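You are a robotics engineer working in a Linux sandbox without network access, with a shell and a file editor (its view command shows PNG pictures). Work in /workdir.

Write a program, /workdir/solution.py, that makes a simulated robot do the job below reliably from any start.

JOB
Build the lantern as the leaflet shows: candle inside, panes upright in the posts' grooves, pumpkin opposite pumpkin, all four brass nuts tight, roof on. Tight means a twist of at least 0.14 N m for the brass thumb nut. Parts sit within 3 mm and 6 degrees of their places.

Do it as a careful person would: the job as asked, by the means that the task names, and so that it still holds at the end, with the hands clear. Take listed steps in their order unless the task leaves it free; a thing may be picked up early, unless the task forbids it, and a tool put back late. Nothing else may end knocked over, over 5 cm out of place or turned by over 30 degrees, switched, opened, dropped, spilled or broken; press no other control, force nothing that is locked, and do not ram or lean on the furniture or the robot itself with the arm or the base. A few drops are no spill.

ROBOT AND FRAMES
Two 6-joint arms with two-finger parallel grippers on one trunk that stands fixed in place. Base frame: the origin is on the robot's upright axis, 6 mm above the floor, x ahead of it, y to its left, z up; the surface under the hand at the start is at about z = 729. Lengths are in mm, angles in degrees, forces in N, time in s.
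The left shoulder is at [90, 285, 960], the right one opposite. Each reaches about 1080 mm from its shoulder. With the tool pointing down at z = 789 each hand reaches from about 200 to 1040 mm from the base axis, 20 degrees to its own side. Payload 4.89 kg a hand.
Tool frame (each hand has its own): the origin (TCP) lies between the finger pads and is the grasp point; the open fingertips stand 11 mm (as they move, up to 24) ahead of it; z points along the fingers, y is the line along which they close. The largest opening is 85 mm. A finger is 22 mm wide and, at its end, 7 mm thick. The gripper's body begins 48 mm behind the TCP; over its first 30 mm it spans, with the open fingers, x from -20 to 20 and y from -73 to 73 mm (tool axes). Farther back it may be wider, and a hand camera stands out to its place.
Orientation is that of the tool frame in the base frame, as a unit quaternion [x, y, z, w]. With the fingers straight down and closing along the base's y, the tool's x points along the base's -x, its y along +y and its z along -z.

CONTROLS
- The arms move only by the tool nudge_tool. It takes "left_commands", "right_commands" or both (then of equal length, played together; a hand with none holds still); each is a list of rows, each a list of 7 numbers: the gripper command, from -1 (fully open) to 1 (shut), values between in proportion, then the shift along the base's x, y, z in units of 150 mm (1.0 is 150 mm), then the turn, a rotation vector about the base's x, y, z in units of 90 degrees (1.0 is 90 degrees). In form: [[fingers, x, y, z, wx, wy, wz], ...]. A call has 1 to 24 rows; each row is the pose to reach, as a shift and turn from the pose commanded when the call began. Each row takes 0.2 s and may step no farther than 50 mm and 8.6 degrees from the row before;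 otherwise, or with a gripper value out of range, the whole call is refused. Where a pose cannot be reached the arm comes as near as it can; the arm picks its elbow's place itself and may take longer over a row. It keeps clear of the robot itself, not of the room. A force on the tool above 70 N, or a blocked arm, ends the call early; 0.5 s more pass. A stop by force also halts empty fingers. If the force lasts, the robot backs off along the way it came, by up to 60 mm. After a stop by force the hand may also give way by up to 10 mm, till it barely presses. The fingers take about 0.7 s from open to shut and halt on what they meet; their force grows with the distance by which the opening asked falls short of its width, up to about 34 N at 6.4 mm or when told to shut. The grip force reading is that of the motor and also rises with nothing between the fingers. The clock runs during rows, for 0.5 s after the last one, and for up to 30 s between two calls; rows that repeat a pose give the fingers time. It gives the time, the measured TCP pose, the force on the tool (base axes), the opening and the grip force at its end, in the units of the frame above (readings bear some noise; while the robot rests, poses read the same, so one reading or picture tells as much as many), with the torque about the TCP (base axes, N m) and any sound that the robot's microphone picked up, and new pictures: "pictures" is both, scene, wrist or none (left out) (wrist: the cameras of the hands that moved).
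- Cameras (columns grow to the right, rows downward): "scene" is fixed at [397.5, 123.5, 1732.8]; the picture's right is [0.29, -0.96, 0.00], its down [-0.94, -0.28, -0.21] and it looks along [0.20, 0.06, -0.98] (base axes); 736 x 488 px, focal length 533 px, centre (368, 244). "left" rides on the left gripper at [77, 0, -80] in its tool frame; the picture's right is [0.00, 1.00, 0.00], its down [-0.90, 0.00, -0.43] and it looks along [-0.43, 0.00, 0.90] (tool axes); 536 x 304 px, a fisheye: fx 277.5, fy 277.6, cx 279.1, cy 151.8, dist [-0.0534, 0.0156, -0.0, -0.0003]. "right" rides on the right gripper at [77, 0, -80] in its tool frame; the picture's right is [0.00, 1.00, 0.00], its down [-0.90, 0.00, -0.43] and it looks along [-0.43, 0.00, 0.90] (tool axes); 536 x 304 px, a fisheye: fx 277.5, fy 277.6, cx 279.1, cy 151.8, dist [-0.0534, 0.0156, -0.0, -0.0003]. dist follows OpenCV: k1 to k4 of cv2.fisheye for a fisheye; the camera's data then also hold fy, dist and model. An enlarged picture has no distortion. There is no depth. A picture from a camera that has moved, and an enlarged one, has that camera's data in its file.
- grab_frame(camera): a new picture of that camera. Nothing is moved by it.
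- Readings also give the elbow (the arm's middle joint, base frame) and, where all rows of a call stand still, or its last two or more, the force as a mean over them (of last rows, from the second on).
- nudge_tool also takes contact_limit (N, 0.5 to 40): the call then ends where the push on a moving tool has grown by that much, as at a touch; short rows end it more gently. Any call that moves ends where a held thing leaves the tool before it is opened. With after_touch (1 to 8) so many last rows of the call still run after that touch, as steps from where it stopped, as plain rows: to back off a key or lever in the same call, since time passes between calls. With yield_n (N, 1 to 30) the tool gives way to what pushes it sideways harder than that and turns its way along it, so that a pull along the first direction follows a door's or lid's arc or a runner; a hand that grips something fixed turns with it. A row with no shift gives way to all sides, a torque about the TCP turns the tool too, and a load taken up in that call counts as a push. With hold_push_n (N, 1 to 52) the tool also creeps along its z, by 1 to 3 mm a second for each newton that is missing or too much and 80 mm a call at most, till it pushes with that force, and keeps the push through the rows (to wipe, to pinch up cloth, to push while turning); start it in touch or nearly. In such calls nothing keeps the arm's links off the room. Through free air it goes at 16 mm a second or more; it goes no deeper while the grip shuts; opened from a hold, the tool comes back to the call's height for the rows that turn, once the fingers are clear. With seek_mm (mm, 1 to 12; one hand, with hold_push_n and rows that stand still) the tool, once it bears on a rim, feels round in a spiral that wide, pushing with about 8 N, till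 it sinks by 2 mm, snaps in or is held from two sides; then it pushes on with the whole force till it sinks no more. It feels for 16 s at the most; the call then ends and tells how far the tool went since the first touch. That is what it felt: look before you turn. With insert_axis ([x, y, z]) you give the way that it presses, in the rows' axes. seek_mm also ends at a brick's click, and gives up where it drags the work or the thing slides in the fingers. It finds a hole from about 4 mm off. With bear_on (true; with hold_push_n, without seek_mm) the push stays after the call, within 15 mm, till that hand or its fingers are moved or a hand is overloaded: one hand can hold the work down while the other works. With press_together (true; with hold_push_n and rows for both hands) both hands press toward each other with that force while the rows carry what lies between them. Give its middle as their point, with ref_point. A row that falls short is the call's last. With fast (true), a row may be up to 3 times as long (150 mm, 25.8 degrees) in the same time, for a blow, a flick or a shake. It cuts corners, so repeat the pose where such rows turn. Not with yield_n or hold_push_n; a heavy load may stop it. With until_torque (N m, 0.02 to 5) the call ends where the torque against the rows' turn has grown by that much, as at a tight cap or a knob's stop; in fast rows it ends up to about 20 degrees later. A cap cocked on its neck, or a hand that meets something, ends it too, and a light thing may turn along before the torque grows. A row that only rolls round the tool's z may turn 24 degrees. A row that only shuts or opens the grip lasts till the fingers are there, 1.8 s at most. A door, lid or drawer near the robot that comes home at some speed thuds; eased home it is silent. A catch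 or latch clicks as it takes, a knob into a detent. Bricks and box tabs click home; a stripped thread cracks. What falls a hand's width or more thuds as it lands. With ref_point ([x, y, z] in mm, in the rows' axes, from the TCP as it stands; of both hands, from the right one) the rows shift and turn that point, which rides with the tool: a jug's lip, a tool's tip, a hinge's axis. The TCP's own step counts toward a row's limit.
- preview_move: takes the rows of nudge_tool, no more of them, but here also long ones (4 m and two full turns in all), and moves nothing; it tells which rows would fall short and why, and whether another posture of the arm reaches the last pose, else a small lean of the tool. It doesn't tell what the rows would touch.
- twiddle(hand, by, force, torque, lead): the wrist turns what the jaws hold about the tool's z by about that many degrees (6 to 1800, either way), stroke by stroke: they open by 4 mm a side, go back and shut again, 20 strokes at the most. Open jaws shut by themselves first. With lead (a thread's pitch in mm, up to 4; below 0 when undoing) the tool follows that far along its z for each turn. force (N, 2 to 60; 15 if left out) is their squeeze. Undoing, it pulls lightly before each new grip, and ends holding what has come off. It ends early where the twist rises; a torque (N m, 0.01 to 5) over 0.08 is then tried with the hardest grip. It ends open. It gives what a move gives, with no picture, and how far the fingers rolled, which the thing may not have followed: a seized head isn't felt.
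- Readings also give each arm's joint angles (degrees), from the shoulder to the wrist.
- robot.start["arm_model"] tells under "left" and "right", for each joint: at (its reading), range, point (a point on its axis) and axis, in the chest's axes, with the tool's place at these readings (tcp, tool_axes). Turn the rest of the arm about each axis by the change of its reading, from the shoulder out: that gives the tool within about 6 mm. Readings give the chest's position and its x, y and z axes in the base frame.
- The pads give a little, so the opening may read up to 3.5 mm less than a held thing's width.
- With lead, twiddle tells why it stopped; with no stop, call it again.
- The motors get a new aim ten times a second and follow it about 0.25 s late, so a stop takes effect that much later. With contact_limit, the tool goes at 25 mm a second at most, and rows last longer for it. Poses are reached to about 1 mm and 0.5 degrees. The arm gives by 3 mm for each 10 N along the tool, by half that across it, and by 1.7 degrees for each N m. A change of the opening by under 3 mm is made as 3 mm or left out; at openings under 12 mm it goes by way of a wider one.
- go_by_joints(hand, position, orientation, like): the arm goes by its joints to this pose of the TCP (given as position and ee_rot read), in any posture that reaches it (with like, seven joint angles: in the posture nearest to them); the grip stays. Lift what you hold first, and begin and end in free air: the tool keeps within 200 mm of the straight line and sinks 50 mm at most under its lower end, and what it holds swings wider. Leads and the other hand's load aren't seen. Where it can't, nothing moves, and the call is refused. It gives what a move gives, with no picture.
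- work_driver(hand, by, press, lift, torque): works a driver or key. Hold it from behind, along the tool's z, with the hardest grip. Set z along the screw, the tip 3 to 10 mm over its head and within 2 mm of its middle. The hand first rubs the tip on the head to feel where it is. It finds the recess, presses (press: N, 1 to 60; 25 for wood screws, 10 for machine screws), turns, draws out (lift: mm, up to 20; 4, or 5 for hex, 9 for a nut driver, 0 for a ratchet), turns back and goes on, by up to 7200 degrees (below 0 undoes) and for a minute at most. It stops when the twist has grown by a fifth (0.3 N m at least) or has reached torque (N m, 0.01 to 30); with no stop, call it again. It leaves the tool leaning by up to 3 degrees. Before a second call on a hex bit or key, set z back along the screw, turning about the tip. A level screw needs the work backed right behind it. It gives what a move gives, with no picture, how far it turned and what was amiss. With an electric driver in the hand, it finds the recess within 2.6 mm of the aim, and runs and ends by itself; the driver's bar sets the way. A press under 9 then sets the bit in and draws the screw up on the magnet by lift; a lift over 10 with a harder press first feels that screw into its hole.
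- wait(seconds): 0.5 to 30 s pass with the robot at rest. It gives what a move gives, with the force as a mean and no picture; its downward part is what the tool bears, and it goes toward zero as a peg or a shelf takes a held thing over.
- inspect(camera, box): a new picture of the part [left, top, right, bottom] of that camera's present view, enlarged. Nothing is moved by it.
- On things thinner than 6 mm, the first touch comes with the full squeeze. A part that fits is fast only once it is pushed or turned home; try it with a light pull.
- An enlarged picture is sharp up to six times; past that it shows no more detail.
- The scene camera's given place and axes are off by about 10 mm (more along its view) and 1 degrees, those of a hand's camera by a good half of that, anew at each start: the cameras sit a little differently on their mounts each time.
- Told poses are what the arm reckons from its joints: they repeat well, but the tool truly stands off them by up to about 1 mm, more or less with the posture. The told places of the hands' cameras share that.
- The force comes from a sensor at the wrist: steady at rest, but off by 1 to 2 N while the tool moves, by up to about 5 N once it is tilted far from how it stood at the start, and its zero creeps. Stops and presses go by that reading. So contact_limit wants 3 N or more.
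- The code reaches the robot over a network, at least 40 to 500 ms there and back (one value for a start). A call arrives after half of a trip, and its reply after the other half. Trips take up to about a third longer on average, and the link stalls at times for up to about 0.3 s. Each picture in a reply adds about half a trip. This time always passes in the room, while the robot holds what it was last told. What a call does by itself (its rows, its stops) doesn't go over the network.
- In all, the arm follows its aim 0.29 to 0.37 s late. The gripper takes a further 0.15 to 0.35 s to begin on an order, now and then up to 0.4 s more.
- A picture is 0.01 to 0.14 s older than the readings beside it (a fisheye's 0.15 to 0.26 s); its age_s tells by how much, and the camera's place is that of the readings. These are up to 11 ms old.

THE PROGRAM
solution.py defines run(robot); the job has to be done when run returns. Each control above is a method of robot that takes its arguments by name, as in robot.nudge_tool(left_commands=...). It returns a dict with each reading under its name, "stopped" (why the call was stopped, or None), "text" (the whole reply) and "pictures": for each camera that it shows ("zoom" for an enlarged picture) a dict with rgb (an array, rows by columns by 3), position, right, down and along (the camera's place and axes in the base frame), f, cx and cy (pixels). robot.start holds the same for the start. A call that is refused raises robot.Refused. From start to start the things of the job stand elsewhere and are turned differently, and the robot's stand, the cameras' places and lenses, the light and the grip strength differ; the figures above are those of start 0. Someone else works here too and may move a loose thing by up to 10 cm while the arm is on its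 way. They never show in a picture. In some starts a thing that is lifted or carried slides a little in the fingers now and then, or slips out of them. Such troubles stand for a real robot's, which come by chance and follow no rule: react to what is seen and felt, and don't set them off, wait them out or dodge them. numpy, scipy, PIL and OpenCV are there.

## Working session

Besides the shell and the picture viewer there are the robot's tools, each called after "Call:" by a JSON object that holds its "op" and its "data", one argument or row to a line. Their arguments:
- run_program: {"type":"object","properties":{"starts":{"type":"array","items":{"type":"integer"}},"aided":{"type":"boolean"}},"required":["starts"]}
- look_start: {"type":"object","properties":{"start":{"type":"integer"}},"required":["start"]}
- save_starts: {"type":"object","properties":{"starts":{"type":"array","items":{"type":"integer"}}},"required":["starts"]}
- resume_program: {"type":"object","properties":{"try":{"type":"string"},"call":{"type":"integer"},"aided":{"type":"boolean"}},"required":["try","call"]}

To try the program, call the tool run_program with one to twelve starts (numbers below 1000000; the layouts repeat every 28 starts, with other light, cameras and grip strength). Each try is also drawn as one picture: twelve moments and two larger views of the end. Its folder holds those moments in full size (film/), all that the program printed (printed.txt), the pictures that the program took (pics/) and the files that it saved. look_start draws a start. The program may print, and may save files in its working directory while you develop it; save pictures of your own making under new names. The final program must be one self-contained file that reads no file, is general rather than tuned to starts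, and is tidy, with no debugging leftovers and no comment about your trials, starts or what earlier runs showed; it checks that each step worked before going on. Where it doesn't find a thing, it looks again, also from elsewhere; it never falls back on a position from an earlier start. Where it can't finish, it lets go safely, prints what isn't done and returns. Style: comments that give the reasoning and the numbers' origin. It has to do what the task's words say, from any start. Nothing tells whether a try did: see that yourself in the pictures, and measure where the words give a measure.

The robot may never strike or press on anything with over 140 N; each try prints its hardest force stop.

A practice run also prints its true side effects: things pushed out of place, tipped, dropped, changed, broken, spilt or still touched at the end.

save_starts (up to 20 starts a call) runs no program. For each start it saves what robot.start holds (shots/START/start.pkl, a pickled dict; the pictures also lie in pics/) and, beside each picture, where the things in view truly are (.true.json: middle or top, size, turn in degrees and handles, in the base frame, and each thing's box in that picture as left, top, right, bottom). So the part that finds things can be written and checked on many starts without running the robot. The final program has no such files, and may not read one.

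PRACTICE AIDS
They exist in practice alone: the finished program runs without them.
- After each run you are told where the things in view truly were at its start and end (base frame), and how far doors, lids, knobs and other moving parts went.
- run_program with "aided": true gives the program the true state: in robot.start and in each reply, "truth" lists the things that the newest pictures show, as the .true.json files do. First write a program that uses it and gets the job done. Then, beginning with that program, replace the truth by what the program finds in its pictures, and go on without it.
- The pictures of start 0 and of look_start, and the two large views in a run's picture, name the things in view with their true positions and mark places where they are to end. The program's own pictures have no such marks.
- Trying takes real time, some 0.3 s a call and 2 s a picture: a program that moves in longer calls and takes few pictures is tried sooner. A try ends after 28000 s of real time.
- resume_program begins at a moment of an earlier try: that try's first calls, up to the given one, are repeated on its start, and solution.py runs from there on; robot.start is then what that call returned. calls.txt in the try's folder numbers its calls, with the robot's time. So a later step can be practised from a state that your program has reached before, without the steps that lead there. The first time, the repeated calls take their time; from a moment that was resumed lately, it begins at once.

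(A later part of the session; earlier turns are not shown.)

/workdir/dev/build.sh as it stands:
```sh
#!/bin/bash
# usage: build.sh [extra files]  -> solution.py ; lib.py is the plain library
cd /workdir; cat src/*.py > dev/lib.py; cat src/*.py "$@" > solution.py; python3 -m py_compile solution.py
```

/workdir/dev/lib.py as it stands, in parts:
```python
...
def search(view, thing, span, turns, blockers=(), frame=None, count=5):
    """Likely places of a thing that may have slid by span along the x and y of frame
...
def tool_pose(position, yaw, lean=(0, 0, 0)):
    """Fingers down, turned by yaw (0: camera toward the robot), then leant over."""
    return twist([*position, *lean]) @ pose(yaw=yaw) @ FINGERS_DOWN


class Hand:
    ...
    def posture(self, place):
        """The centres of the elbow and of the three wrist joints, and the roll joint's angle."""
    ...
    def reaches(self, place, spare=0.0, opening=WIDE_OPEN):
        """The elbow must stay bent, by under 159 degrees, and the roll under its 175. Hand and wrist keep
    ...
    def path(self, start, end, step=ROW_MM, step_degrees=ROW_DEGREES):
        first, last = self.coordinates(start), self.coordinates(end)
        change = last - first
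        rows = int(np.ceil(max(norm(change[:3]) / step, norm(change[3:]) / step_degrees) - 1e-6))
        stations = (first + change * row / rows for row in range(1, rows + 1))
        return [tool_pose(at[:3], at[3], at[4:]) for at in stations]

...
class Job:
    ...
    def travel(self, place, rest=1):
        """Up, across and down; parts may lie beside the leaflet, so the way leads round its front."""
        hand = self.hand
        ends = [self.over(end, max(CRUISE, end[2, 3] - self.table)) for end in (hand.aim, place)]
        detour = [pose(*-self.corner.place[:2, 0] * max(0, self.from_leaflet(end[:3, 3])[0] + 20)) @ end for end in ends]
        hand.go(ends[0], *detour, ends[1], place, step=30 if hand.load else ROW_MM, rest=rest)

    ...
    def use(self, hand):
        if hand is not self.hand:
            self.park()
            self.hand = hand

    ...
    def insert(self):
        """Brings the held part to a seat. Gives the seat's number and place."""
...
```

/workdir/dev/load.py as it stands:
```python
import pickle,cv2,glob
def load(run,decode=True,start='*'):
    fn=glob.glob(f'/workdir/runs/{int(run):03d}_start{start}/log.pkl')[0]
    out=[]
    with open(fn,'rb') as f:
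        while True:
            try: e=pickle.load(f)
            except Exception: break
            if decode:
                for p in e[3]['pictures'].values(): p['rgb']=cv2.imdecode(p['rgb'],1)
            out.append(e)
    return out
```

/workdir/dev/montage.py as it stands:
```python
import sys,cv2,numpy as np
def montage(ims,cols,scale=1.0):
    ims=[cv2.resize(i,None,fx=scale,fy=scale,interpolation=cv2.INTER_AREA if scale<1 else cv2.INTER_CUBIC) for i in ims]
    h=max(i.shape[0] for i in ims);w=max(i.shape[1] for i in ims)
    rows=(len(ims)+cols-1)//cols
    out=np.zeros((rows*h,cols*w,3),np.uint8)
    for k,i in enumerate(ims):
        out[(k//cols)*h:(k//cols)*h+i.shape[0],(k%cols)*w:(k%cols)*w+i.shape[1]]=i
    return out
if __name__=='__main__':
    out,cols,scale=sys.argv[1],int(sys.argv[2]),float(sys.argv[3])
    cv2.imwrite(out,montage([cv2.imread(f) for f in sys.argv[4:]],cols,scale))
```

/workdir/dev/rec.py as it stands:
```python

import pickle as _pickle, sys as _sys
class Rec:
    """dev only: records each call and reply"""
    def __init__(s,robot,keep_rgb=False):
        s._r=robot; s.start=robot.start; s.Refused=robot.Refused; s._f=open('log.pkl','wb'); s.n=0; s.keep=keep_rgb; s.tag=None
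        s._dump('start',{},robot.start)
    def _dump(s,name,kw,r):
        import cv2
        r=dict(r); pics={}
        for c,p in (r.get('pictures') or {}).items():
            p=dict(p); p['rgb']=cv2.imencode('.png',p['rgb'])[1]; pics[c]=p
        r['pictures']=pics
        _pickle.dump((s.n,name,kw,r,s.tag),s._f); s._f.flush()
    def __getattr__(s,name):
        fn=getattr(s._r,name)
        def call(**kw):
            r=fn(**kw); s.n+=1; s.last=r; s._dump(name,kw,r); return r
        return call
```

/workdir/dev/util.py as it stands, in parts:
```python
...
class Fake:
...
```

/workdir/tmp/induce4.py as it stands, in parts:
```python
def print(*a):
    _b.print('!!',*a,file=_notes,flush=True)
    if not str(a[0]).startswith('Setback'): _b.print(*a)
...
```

```bash
cd /workdir; cat > tmp/dr.py <<'E'
import sys,re
for s in sys.argv[2:]:
    print('\n==',s,end=''); on=False
    for l in open(f'/workdir/runs/{int(sys.argv[1]):03d}_start{s}/notes.txt'):
        w=l.replace('[',' ').replace(']',' ').split()
        if len(w)<2: continue
        if w[1]=='DROP': print('\n*',w[0],end=' '); on=True
        if not on: continue
        if w[1].endswith('?') and float(w[3])>.3: print(f'{w[0]}:{w[1][0]}{w[2][1:]}t{float(w[-1]):.0f}',end=' ')
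        elif w[1]=='anyhow' and float(w[2])>0: print(f'a{w[2][1:]}t{float(w[-1]):.0f}',end=' ')
        elif w[1]=='cost': print(f'c{float(w[2]):.0f}',end=' ')
        elif w[1]=='drag': print(f'DRAG{float(w[2]):.0f}',end=' ')
        elif w[1]=='sits': print('SITS',end=' ')
        elif w[1]=='GAVE': print('GAVEUP',end=' ')
        elif w[0]=='!!' and 'dropped' not in l: print('!'+('nf' if 'looked for' in l else ' '.join(w[3:7])),end=' ')
E
python tmp/dr.py 34 90 91 92 93
```

```text
== 90
* 107 142:p.93t0 c0 SITS 163:p.92t0 c0 
* 175 210:p.84t0 c0 SITS 280:p.90t0 c5 !left hand did not 327:p.83t90 c7 354:p.92t0 c0 
* 365 398:p.33t0 a.41t161 406:p.91t90 a.82t90 c6 a.25t172 437:p.91t0 a.80t0 c0 SITS 476:p.94t90 c7 !left hand did not a.34t174 523:p.84t90 c6 a.37t24 553:p.93t0 c1 
* 565 606:p.94t90 a.77t90 DRAG-0 !left hand did not a.43t159 668:p.91t90 a.84t90 c25 !hand touched something on 718:p.93t90 a.86t90 DRAG-0 !left hand did not !left hand did not !left hand did not !left hand did not !left hand did not !left hand did not !left hand did not !left hand did not !left hand did not !left hand did not !left hand did not !left hand did not !left hand did not !left hand did not !left hand did not !left hand did not !left hand did not !left hand did not !left hand did not !left hand did not !left hand did not !left hand did not !left hand did not GAVEUP !left hand did not !left hand did not !left hand did not !left hand did not !left hand did not !left hand did not !left hand did not !left hand did not !left hand did not !left hand did not !left hand did not !left hand did not !left hand did not !left hand did not !left hand did not !left hand did not !left hand did not !left hand did not !left hand did not !left hand did not !left hand did not !left hand did not !left hand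 did not !left hand did not !left hand did not !left hand did not !left hand did not !left hand did not !left hand did not !left hand did not GAVEUP !left hand did not !left hand did not !left hand did not !left hand did not !left hand did not !left hand did not !left hand did not !left hand did not !left hand did not !left hand did not !left hand did not !left hand did not !left hand did not !left hand did not !left hand did not !left hand did not !left hand did not !left hand did not !left hand did not !left hand did not !left hand did not !left hand did not !left hand did not !left hand did not !left hand did not !left hand did not !left hand did not !left hand did not !left hand did not !left hand did not !left hand did not !left hand did not !left hand did not !left hand did not !left hand did not !left hand did not !left hand did not !left hand did not GAVEUP !1 x post not 
== 91
* 112 147:p.90t0 c0 SITS 169:p.84t0 c1 
* 180 207:p.84t90 DRAG-2 215:p.65t90 a.85t90 DRAG-19 229:p.83t90 DRAG-4 237:p.38t90 a.69t177 cinf !post cannot be gripped 276:p.94t90 a.88t90 c21 a.09t153 314:p.85t0 a.87t0 c0 SITS 343:p.92t0 c1 
* 355 382:p.40t90 a.73t76 c17 411:p.86t0 c0 SITS 433:p.77t90 c6 450:p.82t0 c0 
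* 462 a.52t90 a.92t90 c6 531:p.82t0 c0 SITS c1 SITS c1 SITS c1 SITS a.75t180 c1 SITS 647:f.96t0 c0 !left hand did not 684:f.40t0 a.62t119 c9 726:f.89t0 c0 SITS 747:n.89t0 c0 
* 759 787:n.68t88 a.72t85 c5 814:n.85t0 c0 SITS 839:n.87t0 c1 
* 851 879:n.66t88 a.65t88 c5 902:n.90t0 c0 SITS 923:n.91t0 c0 
* 935 963:n.91t0 c0 SITS 987:n.90t0 c17 1004:n.82t0 c0 
* 1016 1044:n.87t0 c12 1063:n.83t0 c0 SITS 1087:r.69t0 a.81t0 c0 !left hand did not a.32t92 a.26t78 1145:r.78t0 c0 SITS !is built. 
== 92
* 292 321:p.89t0 a.78t0 c0 SITS 348:p.81t0 c0 
* 360 395:p.90t0 c0 SITS 419:p.32t0 a.28t160 !nf 469:p.59t90 a.48t90 478:p.90t90 c15 497:p.83t90 c7 522:p.83t0 c0 
* 533 566:p.93t0 a.75t0 c2 SITS a.26t22 !nf a.27t160 655:p.54t90 a.48t90 !nf a.19t120 705:p.33t0 a.28t20 713:p.90t90 a.92t90 c7 739:p.89t0 a.78t0 c0 
* 756 a.45t90 a.26t158 !nf a.49t90 a.53t91 DRAG-7 a.22t166 a.25t21 a.50t107 !nf 968:p.59t90 a.43t90 a.30t160 a.30t10 !nf 1043:p.60t90 a.44t90 1052:p.92t90 a.80t90 c24 1087:p.82t90 a.86t90 c6 a.85t0 c0 SITS c1 SITS c1 SITS c1 SITS c1 SITS 1237:f.92t0 c0 SITS 1259:n.88t0 c0 
* 1271 1299:n.75t88 a.62t86 c17 1322:n.82t0 c0 SITS a.72t0 c4 1369:n.84t0 c0 
* 1381 1409:n.74t88 a.77t86 c6 1437:n.87t0 c4 1458:n.89t0 c0 SITS 1480:n.75t88 a.65t85 c8 !left hand did not 1525:n.67t88 a.75t85 c6 1549:n.87t0 c0 
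* 1561 1595:n.88t0 a.82t0 c0 !left hand did not 1637:n.66t88 a.76t85 c5 1663:n.87t0 a.68t0 c0 SITS !nf a.69t180 c17 1740:n.60t88 a.70t85 c5 1765:n.86t0 c0 
* 1777 1811:n.71t88 a.76t85 c14 1836:n.68t88 a.82t85 c5 1861:n.87t0 a.78t0 c0 SITS 1889:r.75t0 c0 SITS !is built. 
== 93
* 159 192:p.80t90 a.79t90 c8 217:p.39t0 a.34t133 225:p.94t0 a.94t0 c4 253:p.40t0 a.34t133 261:p.94t0 a.86t0 c4 !left hand did not 314:p.32t0 322:p.88t0 a.94t0 c0 SITS 353:p.89t0 c0 
* 364 a.39t165 399:p.91t90 c26 a.33t12 425:p.91t90 c6 a.37t166 452:p.88t0 c0 SITS 479:p.91t90 c7 498:p.83t0 c0 
* 510 537:p.53t90 a.50t90 545:p.94t0 c5 561:p.55t90 a.57t90 569:p.93t0 c4 586:p.54t90 a.57t90 594:p.93t0 c4 610:p.54t90 a.55t90 618:p.93t0 c4 635:p.55t90 a.53t90 643:p.93t0 c4 !left hand did not 688:p.54t90 a.56t90 c10 !post is not as 725:p.55t90 a.78t90 c9 754:p.73t90 a.84t90 c6 780:p.87t0 a.82t0 c0 SITS 807:p.95t0 c5 827:p.95t0 c5 846:p.95t0 c5 865:p.95t0 c5 885:p.95t0 c5 902:p.95t0 c5 920:p.95t0 c0 
* 932 a.63t174 DRAG-1 a.40t153 981:p.27t0 a.34t3 a.27t10 997:p.78t90 c15 !left hand did not 1049:p.87t90 a.93t90 c14 1083:p.89t90 a.91t90 c6 1114:p.95t0 a.85t0 c0 SITS c1 SITS c1 SITS c1 SITS c1 SITS 1237:f.96t0 c0 SITS 1258:n.86t0 c0 
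* 1270 1300:n.84t0 c0 SITS 1323:n.93t0 c5 1342:n.85t0 c0 
* 1354 1382:n.88t0 c10 1401:n.89t0 c0 SITS 1422:n.73t88 a.80t85 c23 !jaws read 0.0 mm, 1463:n.70t88 a.71t85 DRAG-18 1477:n.71t88 a.88t85 DRAG-16 1491:n.71t88 a.88t85 DRAG-17 1505:n.71t88 a.81t85 DRAG-16 1519:n.52t88 a.84t90 DRAG-17 1533:n.51t88 a.74t90 c32 !jaws read 0.0 mm, 1580:n.84t0 a.83t0 c18 1607:n.87t0 a.69t0 c0 
* 1625 1653:n.69t88 a.75t85 c5 1678:n.90t0 a.68t0 c0 SITS 1706:n.74t88 a.86t85 c26 !jaws read 0.0 mm, 1747:n.59t88 a.75t90 DRAG-55 1761:n.56t88 a.80t89 DRAG-54 1775:n.57t88 a.81t90 DRAG-54 1789:n.57t88 a.78t89 DRAG-55 1803:n.58t88 a.76t89 DRAG-55 1817:n.57t88 a.70t91 DRAG-55 1831:n.55t88 a.78t90 DRAG-55 1845:n.58t88 a.67t90 DRAG-54 1859:n.58t88 a.77t90 DRAG-55 1873:n.56t88 a.84t90 DRAG-54 1887:n.57t88 a.60t90 DRAG-55 1901:n.59t88 a.67t89 DRAG-54 1915:n.59t88 a.76t90 DRAG-55 1929:n.57t88 a.80t90 DRAG-55 1943:n.58t88 a.72t90 DRAG-54 1957:n.59t88 a.77t90 DRAG-54 1971:n.59t88 a.66t90 DRAG-54 1985:n.58t88 a.75t89 DRAG-55 1999:n.58t88 a.71t89 DRAG-54 2013:n.56t88 a.69t90 DRAG-55 a.20t89 a.10t78 2043:r.90t0 c0 SITS !1 x nut not 
```

```bash
cd /workdir && awk '($1>=604 && $1<=625) || ($1>=716 && $1<=740) || /^!!/' runs/034_start90/notes.txt | cut -c1-260 | uniq -c | sed -n 1,40p; cat dev/calls.py; python dev/calls.py 34 90 612 620 j;  python dev/calls.py 34 90 724 734 j
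```

```text
      2 !! Setback: dropped.
      1 !! Setback: the left hand did not arrive: stopped in row 6 (left hand): the held thing left the tool; the commanded pose is now the measured one.
      1 !! Setback: dropped.
      1 !! Setback: the left hand did not arrive: stopped in row 7 (left hand): the held thing left the tool; the commanded pose is now the measured one.
      1 !! Setback: dropped.
      1 604   anyhow 0.00 [473.66 -141.68 715.54 0.00 0.00 0.00] 0.00
      1 606 post? 0.94 0.88 [392.44 -225.95 734.45 84.75 57.78 -84.75] 90.00
      1 612   anyhow 0.77 [392.72 -225.61 734.49 84.75 57.76 -84.71] 90.00
      1 613   drag -0.00 [379.88 -244.67 768.87 0.00 0.00 -0.00 0.00] [-55.43 22.96]
      1 616   dragged [324.45 -221.71 767.70 -0.00 -0.00 -0.00 0.00] [-0.40 -0.20 -0.10]
      1 618 checkpoint
      1 618   strays 0.61 [473.66 -141.68 760.39] 0.09 [665.57 125.91 872.38]
      1 620 post? 0.30 0.16 [469.98 -152.73 724.38 0.00 0.00 -1.32] 0.00
      1 !! Setback: the left hand did not arrive: the arm fell short.
      1 !! Setback: the hand touched something on its way to the post.
      1 716   anyhow 0.00 [478.51 -144.59 711.54 0.00 0.00 0.00] 0.00
      1 718 post? 0.93 0.97 [386.46 -222.80 734.48 84.60 57.91 -84.60] 90.00
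      1 724   anyhow 0.86 [386.44 -222.65 734.49 84.63 57.90 -84.59] 90.02
      1 725   drag -0.00 [366.73 -287.17 768.86 0.00 0.00 -0.00 0.00] [-55.43 22.96]
      1 728   dragged [311.30 -264.21 767.60 0.00 0.00 -0.00 0.00] [1.20 -0.20 2.30]
     91 !! Setback: the left hand did not arrive: the arm fell short.
      1 !! Not done: 1 x post not fitted, 2 x pumpkin pane not fitted, 2 x leaf pane not fitted, 1 x frame not fitted, 4 x nut not fitted, 1 x roof not fitted.
"""calls.py run start from to"""
import sys; sys.path.insert(0,'/workdir/dev')
from util import *
L=load(sys.argv[1],False,sys.argv[2])
for n,name,kw,r,_ in L[int(sys.argv[3]):int(sys.argv[4])+1]:
    if 'left_position' not in r: print(n,name); continue
    h='right' if 'right_commands' in kw else 'left'
    e=(Rotation.from_quat(r[h+'_ee_rot'])*Rotation.from_rotvec([0,180,0],degrees=True).inv()).as_euler('zyx',degrees=True)
    print(n,len(kw.get(h+'_commands',[])),'c'*('contact_limit' in kw)+'t'*('until_torque' in kw),*r[h+'_position'],'|',*e.round(1),'|F',*r[h+'_ft_force'],'|T',*r[h+'_ft_torque'],'|w',r[h+'_width'],r[h+'_grasp_force'],(r['stopped'] or '')[11:62].replace('(left hand)',''),*(r[h+'_joint angles'] if len(sys.argv)>5 else []))
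612 inspect
613 3  347.8 -370.9 944.3 | -0.0 0.3 0.1 |F 0.2 -0.2 0.1 |T 0.06 0.04 -0.02 |w 0.0 27.6  60.8 53.3 0.0 40.7 93.7 89.8 60.7
614 4  380.1 -244.4 903.9 | -0.1 0.3 0.0 |F -0.3 -0.2 -0.1 |T 0.07 -0.04 -0.01 |w 0.0 27.7  53.7 38.2 0.0 74.0 112.0 89.7 53.7
615 15 c 380.1 -245.9 768.7 | -0.1 0.3 0.1 |F -0.4 0.5 1.0 |T -0.05 -0.02 -0.03 |w 0.0 27.0 row 15 : the force on the tool changed b 53.8 47.6 0.0 79.3 126.7 89.8 53.8
616 21 c 324.8 -222.4 768.1 | -0.0 0.3 0.1 |F -0.4 -0.2 -0.1 |T 0.06 -0.05 -0.01 |w 0.0 27.2  56.4 42.9 0.0 88.7 131.4 89.8 56.4
617 3  324.0 -221.8 768.1 | -0.0 0.3 0.1 |F 0.3 -0.2 -0.1 |T 0.07 0.03 -0.04 |w 10.9 0.1  56.4 42.9 0.0 88.8 131.5 89.8 56.4
618 8  324.1 -221.8 924.6 | -0.0 0.3 0.1 |F -0.4 -0.3 -0.1 |T 0.05 -0.05 -0.03 |w 10.9 0.1  56.4 31.5 0.0 81.9 113.2 89.8 56.4
619 5  433.2 -141.9 944.5 | -0.1 0.3 0.2 |F -0.5 0.0 0.2 |T 0.02 -0.05 -0.03 |w 85.3 0.1  44.9 28.0 0.0 84.2 111.9 89.9 44.8
620 inspect
724 inspect
725 3  344.2 -365.1 944.1 | 0.1 0.2 0.1 |F 0.2 0.0 0.0 |T 0.05 0.04 -0.04 |w 0.0 19.3  60.8 51.9 0.0 43.3 95.0 89.8 60.9
726 3  366.6 -286.4 904.7 | 0.1 0.2 -0.0 |F -0.2 -0.3 0.2 |T 0.08 -0.05 -0.02 |w 0.0 19.0  56.5 42.6 0.0 66.2 108.6 89.8 56.5
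727 15 c 366.9 -287.0 768.6 | 0.1 0.2 0.1 |F -0.4 0.7 0.8 |T -0.06 -0.02 -0.02 |w 0.0 19.9 row 15 : the force on the tool changed b 56.5 51.3 0.0 71.9 123.0 89.9 56.6
728 21 c 311.5 -263.8 768.8 | 0.1 0.1 0.1 |F 1.2 -0.2 2.3 |T 0.0 0.04 -0.05 |w 0.0 26.5  59.2 46.5 0.0 81.6 127.9 89.9 59.2
729 3  311.2 -263.5 769.1 | 0.1 0.1 -0.0 |F 0.0 1.2 3.2 |T -0.01 0.0 -0.04 |w 10.9 0.0  59.2 46.4 0.0 81.7 128.0 89.9 59.3
730 8  311.2 -263.3 823.1 | 0.1 0.1 -0.0 |F -0.1 0.2 -0.9 |T 0.0 0.0 -0.04 |w 10.9 0.2  59.2 42.1 0.0 80.3 122.3 89.9 59.3
731 3  311.2 -263.4 823.0 | 0.1 0.1 0.1 |F -0.3 -0.1 -1.0 |T 0.03 -0.03 -0.04 |w 10.9 0.0  59.2 42.1 0.0 80.2 122.2 89.9 59.3
732 6  311.2 -263.4 823.1 | 0.1 0.1 0.1 |F 0.0 0.1 -0.6 |T 0.01 0.0 -0.04 |w 10.9 0.0  59.2 42.1 0.0 80.2 122.2 89.9 59.3
733 3  311.2 -263.4 823.1 | 0.1 0.1 0.1 |F 0.0 0.5 -0.3 |T -0.06 0.0 -0.04 |w 10.9 0.1  59.2 42.1 0.0 80.2 122.2 89.9 59.3
734 6  311.2 -263.4 823.0 | 0.1 0.1 0.1 |F -0.1 0.3 -1.0 |T -0.02 0.0 -0.04 |w 10.9 0.2  59.2 42.1 0.0 80.2 122.2 89.9 59.3
```

```bash
cd /workdir && awk '($1>=537 && $1<=600) || ($1>=800 && $1<=925)' runs/034_start93/notes.txt | grep -E "post\?|cost|anyhow" | cut -c1-200
```

```text
537 post? 0.53 0.64 [539.28 42.51 736.91 -115.01 -22.74 -115.01] 90.00
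543   anyhow 0.50 [536.23 41.21 736.78 -115.05 -22.68 -115.05] 90.00
545 post? 0.94 0.97 [371.07 300.42 726.91 -0.00 -0.00 -90.49] 0.00
545   cost 4.89 [383.31 300.31 811.60 -0.49 0.26 30.00 -0.00] [384.70 444.05 811.65 -0.00 0.00 30.00 -0.00]
561 post? 0.55 0.65 [539.26 42.42 736.92 -115.01 -22.75 -115.01] 90.00
567   anyhow 0.57 [534.95 40.64 737.14 -115.02 -22.72 -115.01] 90.00
569 post? 0.93 0.87 [372.61 444.15 726.96 -0.00 -0.00 -90.32] 0.00
569   cost 4.22 [378.95 444.12 811.44 -0.32 0.08 15.00 -0.00] [378.80 444.05 811.44 -0.00 0.00 15.00 -0.00]
586 post? 0.54 0.64 [539.31 42.43 736.91 -115.02 -22.72 -115.02] 90.00
592   anyhow 0.57 [532.93 39.67 736.94 -114.95 -22.83 -114.95] 90.00
594 post? 0.93 0.87 [372.51 444.12 726.99 -0.00 -0.00 -90.56] 0.00
594   cost 4.22 [378.84 444.06 811.47 -0.56 0.15 15.00 -0.00] [378.80 444.05 811.44 -0.00 0.00 15.00 -0.00]
807 post? 0.95 0.97 [377.28 301.52 726.97 -0.00 -0.00 -90.41] 0.00
807   cost 4.89 [389.51 301.43 811.66 -0.41 0.22 30.00 -0.00] [389.70 302.38 811.65 -0.00 0.00 30.00 -0.00]
827 post? 0.95 0.97 [376.95 302.26 727.00 -0.00 -0.00 -90.08] 0.00
827   cost 4.89 [389.19 302.24 811.69 -0.08 0.04 30.00 -0.00] [389.70 302.38 811.65 -0.00 0.00 30.00 -0.00]
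846 post? 0.95 0.97 [377.37 302.19 726.96 -0.00 -0.00 -90.33] 0.00
846   cost 4.89 [389.60 302.12 811.65 -0.33 0.17 30.00 -0.00] [389.70 302.38 811.65 -0.00 0.00 30.00 -0.00]
865 post? 0.95 0.97 [377.47 302.84 726.95 -0.00 -0.00 -90.29] 0.00
865   cost 4.89 [389.71 302.78 811.64 -0.29 0.15 30.00 -0.00] [389.70 302.38 811.65 -0.00 0.00 30.00 -0.00]
885 post? 0.95 0.97 [377.84 302.35 726.99 -0.00 -0.00 -90.14] 0.00
885   cost 4.89 [390.08 302.32 811.69 -0.14 0.07 30.00 -0.00] [389.70 302.38 811.65 -0.00 0.00 30.00 -0.00]
902 post? 0.95 0.97 [377.62 302.69 726.96 -0.00 -0.00 -90.19] 0.00
902   cost 4.89 [389.86 302.65 811.65 -0.19 0.10 30.00 -0.00] [389.70 302.38 811.65 -0.00 0.00 30.00 -0.00]
920 post? 0.95 0.97 [378.26 301.64 726.93 -0.00 -0.00 -90.06] 0.00
920   cost 0.00
```

```bash
cd /workdir && cat > tmp/keepout.py <<'E'
def run(robot):
    import re
    job=Job(Rec(robot)); job.use(job.left); h=job.left; job.travel(tool_pose((520,0,950),0))
    out=[]
    for z in (760,820,900,1020):
        line=[]
        for y in range(-400,501,75):
            xs=list(range(450,215,-10))
            rows=[[-1,*((np.array([x,y,z])-h.aim[:3,3])/150).tolist(),0,0,0] for x in xs]
            t=robot.preview_move(left_commands=rows)['text']; out.append((z,y,t))
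    _pickle.dump(out,open('prev.pkl','wb'))
E
dev/build.sh dev/rec.py dev/hooks.py tmp/keepout.py
```

```text
(no output)
```

Call:
{"op": "run_program", "data": {
  "starts": [90],
  "aided": true
}}

```text
start 90: the program ran to its end; ended at 17 s after 54 calls; force stops 0; side effects: none; picture: runs/035_start90/film.png
truly, at the start (base frame, mm): lantern base middle [478.0, -160.0, 787.0], turned -166.0 degrees; grooved post middle [661.0, 271.0, 770.0], turned -62.0 degrees; grooved post middle [628.0, 438.0, 770.0], turned -20.0 degrees; grooved post middle [710.0, 304.0, 770.0], turned -110.0 degrees; grooved post middle [582.0, 434.0, 770.0], turned 157.0 degrees; pumpkin pane middle [573.0, 148.0, 774.0], turned -62.0 degrees; leaf pane middle [534.0, 127.0, 774.0], turned -62.0 degrees; pumpkin pane middle [611.0, 169.0, 774.0], turned -62.0 degrees; leaf pane middle [650.0, 190.0, 774.0], turned -62.0 degrees; battery candle middle [597.0, -202.0, 756.0], turned -130.0 degrees; lantern frame middle [448.0, -323.0, 730.0], turned 179.0 degrees; lantern roof middle [685.0, -164.0, 746.0], turned -34.0 degrees; brass thumb nut middle [874.0, -182.0, 735.0], turned 104.0 degrees; brass thumb nut middle [757.0, -251.0, 735.0], turned 111.0 degrees; brass thumb nut middle [722.0, -13.0, 735.0], turned 32.0 degrees; brass thumb nut middle [593.0, -56.0, 735.0], turned -149.0 degrees
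truly, at the end (base frame, mm): lantern base middle [478.0, -160.0, 787.0], turned -166.0 degrees; grooved post middle [661.0, 271.0, 770.0], turned -62.0 degrees; grooved post middle [628.0, 438.0, 770.0], turned -20.0 degrees; grooved post middle [710.0, 304.0, 770.0], turned -110.0 degrees; grooved post middle [582.0, 434.0, 770.0], turned 157.0 degrees; pumpkin pane middle [573.0, 148.0, 774.0], turned -62.0 degrees; leaf pane middle [534.0, 127.0, 774.0], turned -62.0 degrees; pumpkin pane middle [611.0, 169.0, 774.0], turned -62.0 degrees; leaf pane middle [650.0, 190.0, 774.0], turned -62.0 degrees; battery candle middle [597.0, -202.0, 756.0], turned -130.0 degrees; lantern frame middle [448.0, -323.0, 730.0], turned 179.0 degrees; lantern roof middle [685.0, -164.0, 746.0], turned -34.0 degrees; brass thumb nut middle [874.0, -182.0, 735.0], turned 104.0 degrees; brass thumb nut middle [757.0, -251.0, 735.0], turned 111.0 degrees; brass thumb nut middle [722.0, -13.0, 735.0], turned 32.0 degrees; brass thumb nut middle [593.0, -56.0, 735.0], turned -149.0 degrees
```

```bash
cd /workdir && d=$(ls -d runs/*_start90 | tail -1); echo $d; python - $d <<'E'
import pickle,sys
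o=pickle.load(open(sys.argv[1]+'/prev.pkl','rb'))
for z,y,t in o[13:20]: print(z,y,t[:420].replace('\n',' '))
E
```

```text
runs/035_start90
820 -400 left hand would fall short: row 13, 14, 15, 16, 17, 18, 19, 20, 21, 22, 23, 24 (row 13: the arm would meet the other arm; short by 4.0 mm and 0.0 degrees; no clear posture reaches the last pose from here)
820 -325 left hand would fall short: row 12, 13, 14, 15, 16, 17, 18, 19, 20, 21, 22, 23, 24 (row 12: the arm would meet the other arm; short by 8.0 mm and 0.0 degrees; no clear posture reaches the last pose from here)
820 -250 left hand would fall short: row 20, 21, 22, 23, 24 (row 20: the arm would meet the other arm; short by 4.0 mm and 0.0 degrees; no clear posture reaches the last pose from here; it does with the tool turned by [-30.0, 0.0, 0.0] degrees about the base axes)
820 -175 every row is in reach
820 -100 every row is in reach
820 -25 every row is in reach
820 50 every row is in reach
```

```bash
cd /workdir && python - <<'E'
import pickle,sys,re
sys.path.insert(0,'dev')
from util import *
o=pickle.load(open('runs/035_start90/prev.pkl','rb'))
L=load(35,False,90); st=pickle.load(open('shots/90/start.pkl','rb')); job=Job(Fake(st)); h=job.left
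print(L[-1][3].keys()); 
r=[l[3] for l in L if 'right_position' in l[3]][-1]; print(r['right_position'],r['right_joint angles'],r['right_elbow'])
for z,y,t in o:
    m=re.search(r'\(row (\d+): ([^;]*)',t)
    mine=[x for x in range(450,215,-10) if not h.reaches(tool_pose((x,y,z),0))]
    if m: print(z,y,460-10*int(m[1]),m[2],'| mine',mine[0])
print(job.right.posture(tool_pose(r['right_position'],0))[0]); print(h.posture(tool_pose((311,-263,823),0))[0])
E
```

```text
dict_keys(['stopped', 'text', 'clock', 'left_position', 'left_ee_rot', 'left_ft_force', 'left_ft_torque', 'left_width', 'left_grasp_force', 'left_joint angles', 'left_elbow', 'right_position', 'right_ee_rot', 'right_ft_force', 'right_ft_torque', 'right_width', 'right_grasp_force', 'right_joint angles', 'right_elbow', "left joints allow a turn about the tool's z of", 'chest position', 'chest axes', 'truth', 'pictures'])
[359.6, -600.1, 1099.9] [-53.5, -23.4, 0.0, 114.6, 91.1, 90.1, -53.4] [-35.0, -280.1, 1350.0]
760 -400 330 the arm would meet the other arm | mine 290
760 -325 290 the arm would meet the other arm | mine 290
760 -250 260 the arm would meet the other arm | mine 290
760 200 220 the arm would meet the robot's body | mine 330
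760 275 290 the arm would meet the robot's body | mine 380
760 350 320 the arm would meet the robot's body | mine 450
760 425 330 the arm would meet the robot's body | mine 450
760 500 320 the arm would meet the robot's body | mine 450
820 -400 330 the arm would meet the other arm | mine 290
820 -325 340 the arm would meet the other arm | mine 290
820 -250 260 the arm would meet the other arm | mine 290
820 275 260 the arm would meet the robot's body | mine 360
820 350 300 the arm would meet the robot's body | mine 450
820 425 300 the arm would meet the robot's body | mine 450
820 500 290 the arm would meet the robot's body | mine 450
900 -400 310 the arm would meet the other arm | mine 450
900 -325 340 the arm would meet the other arm | mine 290
900 -250 310 the arm would meet the other arm | mine 290
900 275 220 the arm would meet the robot's body | mine 290
900 350 260 the arm would meet the robot's body | mine 450
900 425 260 the arm would meet the robot's body | mine 450
900 500 240 the arm would meet the robot's body | mine 450
1020 -400 450 joint 3 at its end (1 is at the shoulder) | mine 450
1020 -325 260 the arm would meet the other arm | mine 290
1020 -250 260 the arm would meet the other arm | mine 290
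1020 425 260 the arm would meet the robot's body | mine 450
1020 500 240 the arm would meet the robot's body | mine 450
[[  66.99 -204.67 1350.02]
 [ 192.4  -599.42 1341.9 ]
 [ 300.12 -519.71 1341.9 ]
 [ 359.6  -600.1  1341.9 ]]
[[  90.51  106.84 1275.67]
 [ 374.89 -108.49 1065.  ]
 [ 259.79 -177.11 1065.  ]
 [ 311.   -263.   1065.  ]]
```

```bash
cd /workdir && awk '($1>=1420 && $1<=1480) || ($1>=1530 && $1<=1548) || ($1>=1704 && $1<=1775)' runs/034_start93/notes.txt | grep -v -E "strays|checkpoint" | cut -c1-200; python dev/calls.py 34 93 1429 1438;  python dev/calls.py 34 93 1470 1475; python dev/calls.py 34 93 1713 1720; python dev/calls.py 34 93 1754 1759; cat dev/show.py | head -30
```

```text
1420   sits 0.93 0.69 [-0.18 -0.15 0.54 0.07 0.02 -15.13] 2954.60
1422 nut? 0.73 0.62 [659.28 57.33 736.08 -87.46 52.63 90.57] 88.00
1428   anyhow 0.80 [658.83 57.72 736.48 -85.38 50.51 92.80] 85.17
1428   cost 22.57 [647.07 53.86 757.56 58.69 29.95 -18.27 0.00] [639.79 -74.92 757.03 1.31 -3.67 -32.61 0.00]
1431   again 0.84 [-0.01 0.12 -0.27 -0.17 -0.00 0.02]
1435   gripped 0.00 [-0.16 0.27 -0.44 -0.12 0.09 0.11] [-3.57 0.79 1.76]
1463 nut? 0.70 0.69 [666.59 71.64 736.09 -79.67 59.32 82.50] 88.00
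1469   anyhow 0.71 [666.47 71.83 735.82 -77.44 56.23 84.63] 84.54
1470   drag -17.67 [664.87 83.13 770.77 -60.00 -0.00 -0.00 0.00] [55.43 22.96]
1473   dragged [720.30 106.09 770.20 -60.00 -0.00 -0.00 0.00] [-1.90 -0.20 -0.90]
1477 nut? 0.71 0.68 [666.79 71.41 736.10 -79.71 59.28 82.55] 88.00
1533 nut? 0.51 0.66 [665.30 72.14 736.79 -72.74 77.04 100.12] 88.00
1539   anyhow 0.74 [664.49 71.67 737.43 -67.30 88.48 105.32] 89.84
1539   cost 32.50 [671.89 71.10 757.82 -41.79 23.47 25.70 -0.00] [524.69 -23.72 757.11 -30.03 17.37 30.22 -0.00]
1542   again 0.87 [0.22 0.20 -0.16 0.22 -0.14 -0.00]
1546   gripped 0.00 [-0.33 -0.02 -0.17 -0.14 0.04 0.01] [-2.44 0.33 1.15]
1704   sits 0.84 0.49 [0.10 -0.60 0.38 0.02 0.01 -14.77] 3825.80
1706 nut? 0.74 0.64 [658.70 81.96 736.10 -96.77 43.25 100.21] 88.00
1712   anyhow 0.86 [658.12 82.29 736.55 -94.01 41.31 102.80] 84.84
1712   cost 26.28 [656.11 69.80 754.63 -77.51 52.80 11.59 -0.00] [573.11 -9.78 754.92 31.29 -23.20 43.81 0.00]
1715   again 0.85 [0.06 0.03 0.11 0.03 0.00 -0.01]
1719   gripped 0.00 [0.41 0.10 0.26 -0.06 0.11 0.17] [-3.78 0.08 0.74]
1747 nut? 0.59 0.97 [643.34 87.13 736.84 -48.61 85.93 80.56] 88.00
1753   anyhow 0.75 [644.11 86.87 736.76 -51.84 85.07 76.01] 89.85
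1754   drag -55.39 [647.27 91.16 771.15 90.00 0.00 -0.00 0.00] [-0.00 -60.00]
1757   dragged [647.27 31.16 781.40 90.00 0.00 -0.00 0.00] [-2.70 0.00 -1.20]
1761 nut? 0.56 0.96 [642.37 86.69 736.81 -48.62 85.93 80.57] 88.00
1767   anyhow 0.80 [642.92 86.53 737.33 -55.63 80.42 71.01] 89.45
1768   drag -53.76 [645.74 90.85 771.63 90.00 0.00 -0.00 0.00] [-55.43 -22.96]
1771   dragged [590.31 67.89 781.30 90.00 0.00 -0.00 0.00] [-2.20 -0.30 -1.30]
1775 nut? 0.57 0.96 [642.38 86.80 736.81 -48.66 85.92 80.60] 88.00
1429 10  647.1 53.7 907.1 | 63.9 -17.6 31.0 |F -2.9 0.5 -0.1 |T -0.12 -0.27 -0.19 |w 32.0 0.1 
1430 13 c 647.1 54.2 782.6 | 63.8 -17.5 31.0 |F -3.0 0.9 0.1 |T -0.19 -0.27 -0.2 |w 32.0 0.1 
1431 inspect
1432 3 c 646.7 53.8 760.3 | 63.8 -17.5 31.0 |F -3.1 1.1 0.1 |T -0.21 -0.28 -0.23 |w 32.0 0.0 
1433 2  646.4 53.7 757.7 | 63.8 -17.5 31.0 |F -3.3 1.2 0.5 |T -0.26 -0.28 -0.23 |w 32.0 0.1 
1434 3  647.4 53.5 757.1 | 63.8 -17.5 31.0 |F -2.9 1.3 0.4 |T -0.27 -0.24 -0.23 |w 32.0 0.1 
1435 3  647.3 53.5 757.1 | 63.8 -17.5 31.0 |F -3.2 0.8 0.4 |T -0.2 -0.27 -0.22 |w 0.0 35.0 row 1 : the held thing left the tool; th
1436 3  647.4 53.5 757.0 | 63.8 -17.5 31.0 |F -3.2 0.9 -0.1 |T -0.17 -0.3 -0.23 |w 10.8 0.0 
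1437 9  647.4 53.0 926.4 | 63.9 -17.6 31.0 |F -2.7 1.2 -0.5 |T -0.19 -0.26 -0.25 |w 10.8 0.0 
1438 12  408.3 409.1 1011.5 | 0.3 -0.5 -0.3 |F -1.8 0.0 -0.7 |T 0.0 -0.24 0.03 |w 84.8 0.1 
1470 3  644.7 -30.3 946.0 | 0.2 -0.2 -0.2 |F -1.5 0.4 -0.5 |T -0.03 -0.17 0.01 |w 0.0 32.0 
1471 9  665.5 83.3 906.2 | -60.0 0.0 -0.3 |F -1.8 -0.3 -0.8 |T 0.05 -0.23 0.03 |w 0.0 31.3 
1472 15 c 665.7 82.9 771.2 | -59.9 0.1 -0.2 |F -2.2 0.4 0.9 |T -0.02 -0.26 0.04 |w 0.0 31.6 row 15 : the force on the tool changed b
1473 21 c 720.6 105.8 770.3 | -59.9 0.0 -0.3 |F -1.9 -0.2 -0.9 |T 0.01 -0.25 0.03 |w 0.0 31.5 
1474 3  720.9 106.1 770.2 | -59.9 0.0 -0.3 |F -2.1 0.1 -0.6 |T -0.02 -0.27 0.03 |w 10.8 0.0 
1475 8  720.6 106.0 926.6 | -59.9 0.0 -0.3 |F -2.0 0.1 -1.2 |T -0.01 -0.26 0.01 |w 10.8 0.1 
1713 13  656.0 69.7 906.7 | -82.5 10.1 53.4 |F -3.7 1.4 -1.8 |T -0.04 -0.22 -0.38 |w 31.7 0.0 
1714 13 c 656.2 69.4 781.9 | -82.4 10.0 53.3 |F -3.6 1.7 -1.3 |T -0.15 -0.22 -0.33 |w 31.7 0.0 
1715 inspect
1716 3 c 656.7 69.8 757.6 | -82.4 10.0 53.3 |F -3.7 1.7 -1.3 |T -0.12 -0.23 -0.36 |w 31.7 0.0 
1717 2  656.7 69.8 754.5 | -82.4 10.0 53.3 |F -3.9 1.6 -1.4 |T -0.1 -0.24 -0.39 |w 31.7 0.1 
1718 3  656.0 69.4 754.4 | -82.4 10.0 53.3 |F -3.8 1.6 -1.4 |T -0.12 -0.23 -0.39 |w 31.7 0.1 
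1719 3  656.3 68.1 756.3 | -82.3 10.1 53.4 |F -3.3 1.4 -0.8 |T -0.09 -0.21 -0.37 |w 0.0 35.8 row 1 : the held thing left the tool; th
1720 3  656.4 67.6 756.5 | -82.3 10.1 53.4 |F -3.5 0.1 -1.4 |T -0.08 -0.22 -0.38 |w 10.8 0.1 
1754 3  624.8 -14.0 946.9 | -0.2 -0.1 0.2 |F -2.2 -0.2 -1.1 |T 0.01 -0.27 0.03 |w 0.0 35.2 
1755 13  647.1 91.2 907.0 | 89.7 0.1 -0.2 |F -2.6 -0.6 -0.9 |T 0.06 -0.33 0.03 |w 0.0 34.9 
1756 15 c 647.7 90.7 782.4 | 89.8 0.2 0.0 |F -3.5 -0.2 0.7 |T 0.06 -0.42 0.07 |w 0.0 35.2 row 14 : the force on the tool changed b
1757 21 c 647.8 31.1 781.7 | 89.8 0.2 -0.1 |F -2.7 0.0 -1.2 |T -0.02 -0.33 0.03 |w 0.0 35.0 
1758 3  647.8 31.1 781.7 | 89.8 0.3 -0.2 |F -2.6 0.1 -1.0 |T -0.02 -0.32 0.04 |w 10.8 0.1 
1759 8  647.3 31.3 926.8 | 89.8 0.3 -0.2 |F -2.5 -0.2 -1.4 |T 0.01 -0.31 0.02 |w 10.8 0.2 
"""show.py run start scale cols calls... : pictures with the logged fits"""
import sys,os; sys.path.insert(0,'/workdir/dev')
from util import *
SH={s.name:s for s in (BASE,POST,PUMPKIN,LEAF,CANDLE,FRAME,ROOF,NUT,RACK)}; SH['lantern']=BASE
def fits(run,start):
    fn=glob.glob(f'/workdir/runs/{int(run):03d}_start{start}/fits.pkl'); out=[]
    if fn:
        with open(fn[0],'rb') as f:
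            while f.peek(1): out.append(pickle.load(f))
    return out
if __name__=='__main__':
    run,start,scale,cols=sys.argv[1:5]; V={v.n:v for v in logviews(run,start)}; F={f[0]:f for f in fits(run,start)}; ims=[]
    for a in sys.argv[5:]:
        n=abs(int(a)); v=V[n]; im=v.picture['rgb'][...,::-1].copy()
        if n in F and int(a)>0:
            _,name,before,place,q,err=F[n]; v.hand.mount_error=err; im=draw(v,[Thing(SH[name],place)])
        cv2.putText(im,str(n),(5,25),0,.8,(0,0,255),2); ims.append(im)
    cv2.imwrite('/workdir/tmp/m1.png',montage(ims,int(cols),float(scale)))
```

```bash
cd /workdir && cat > tmp/pic.py <<'E'
import sys,os; sys.path.insert(0,'/workdir/dev')
from util import *
run,start,scale,cols=sys.argv[1:5]; want=[int(a) for a in sys.argv[5:]]; ims={}
with open(f'/workdir/runs/{int(run):03d}_start{start}/log.pkl','rb') as f:
    while f.peek(1) and len(ims)<len(want):
        n,name,kw,r,_=pickle.load(f)
        if n in want:
            im=cv2.imdecode(list(r['pictures'].values())[0]['rgb'],1)[...,::-1].copy(); cv2.putText(im,str(n),(5,25),0,.8,(0,0,255),2); ims[n]=im
cv2.imwrite('/workdir/tmp/m1.png',montage([ims[n] for n in want],int(cols),float(scale)))
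E
python tmp/pic.py 34 93 0.5 5 1422 1431 1463 1467 1542 1706 1715 1747 1751 1753
```

```text
(no output)
```

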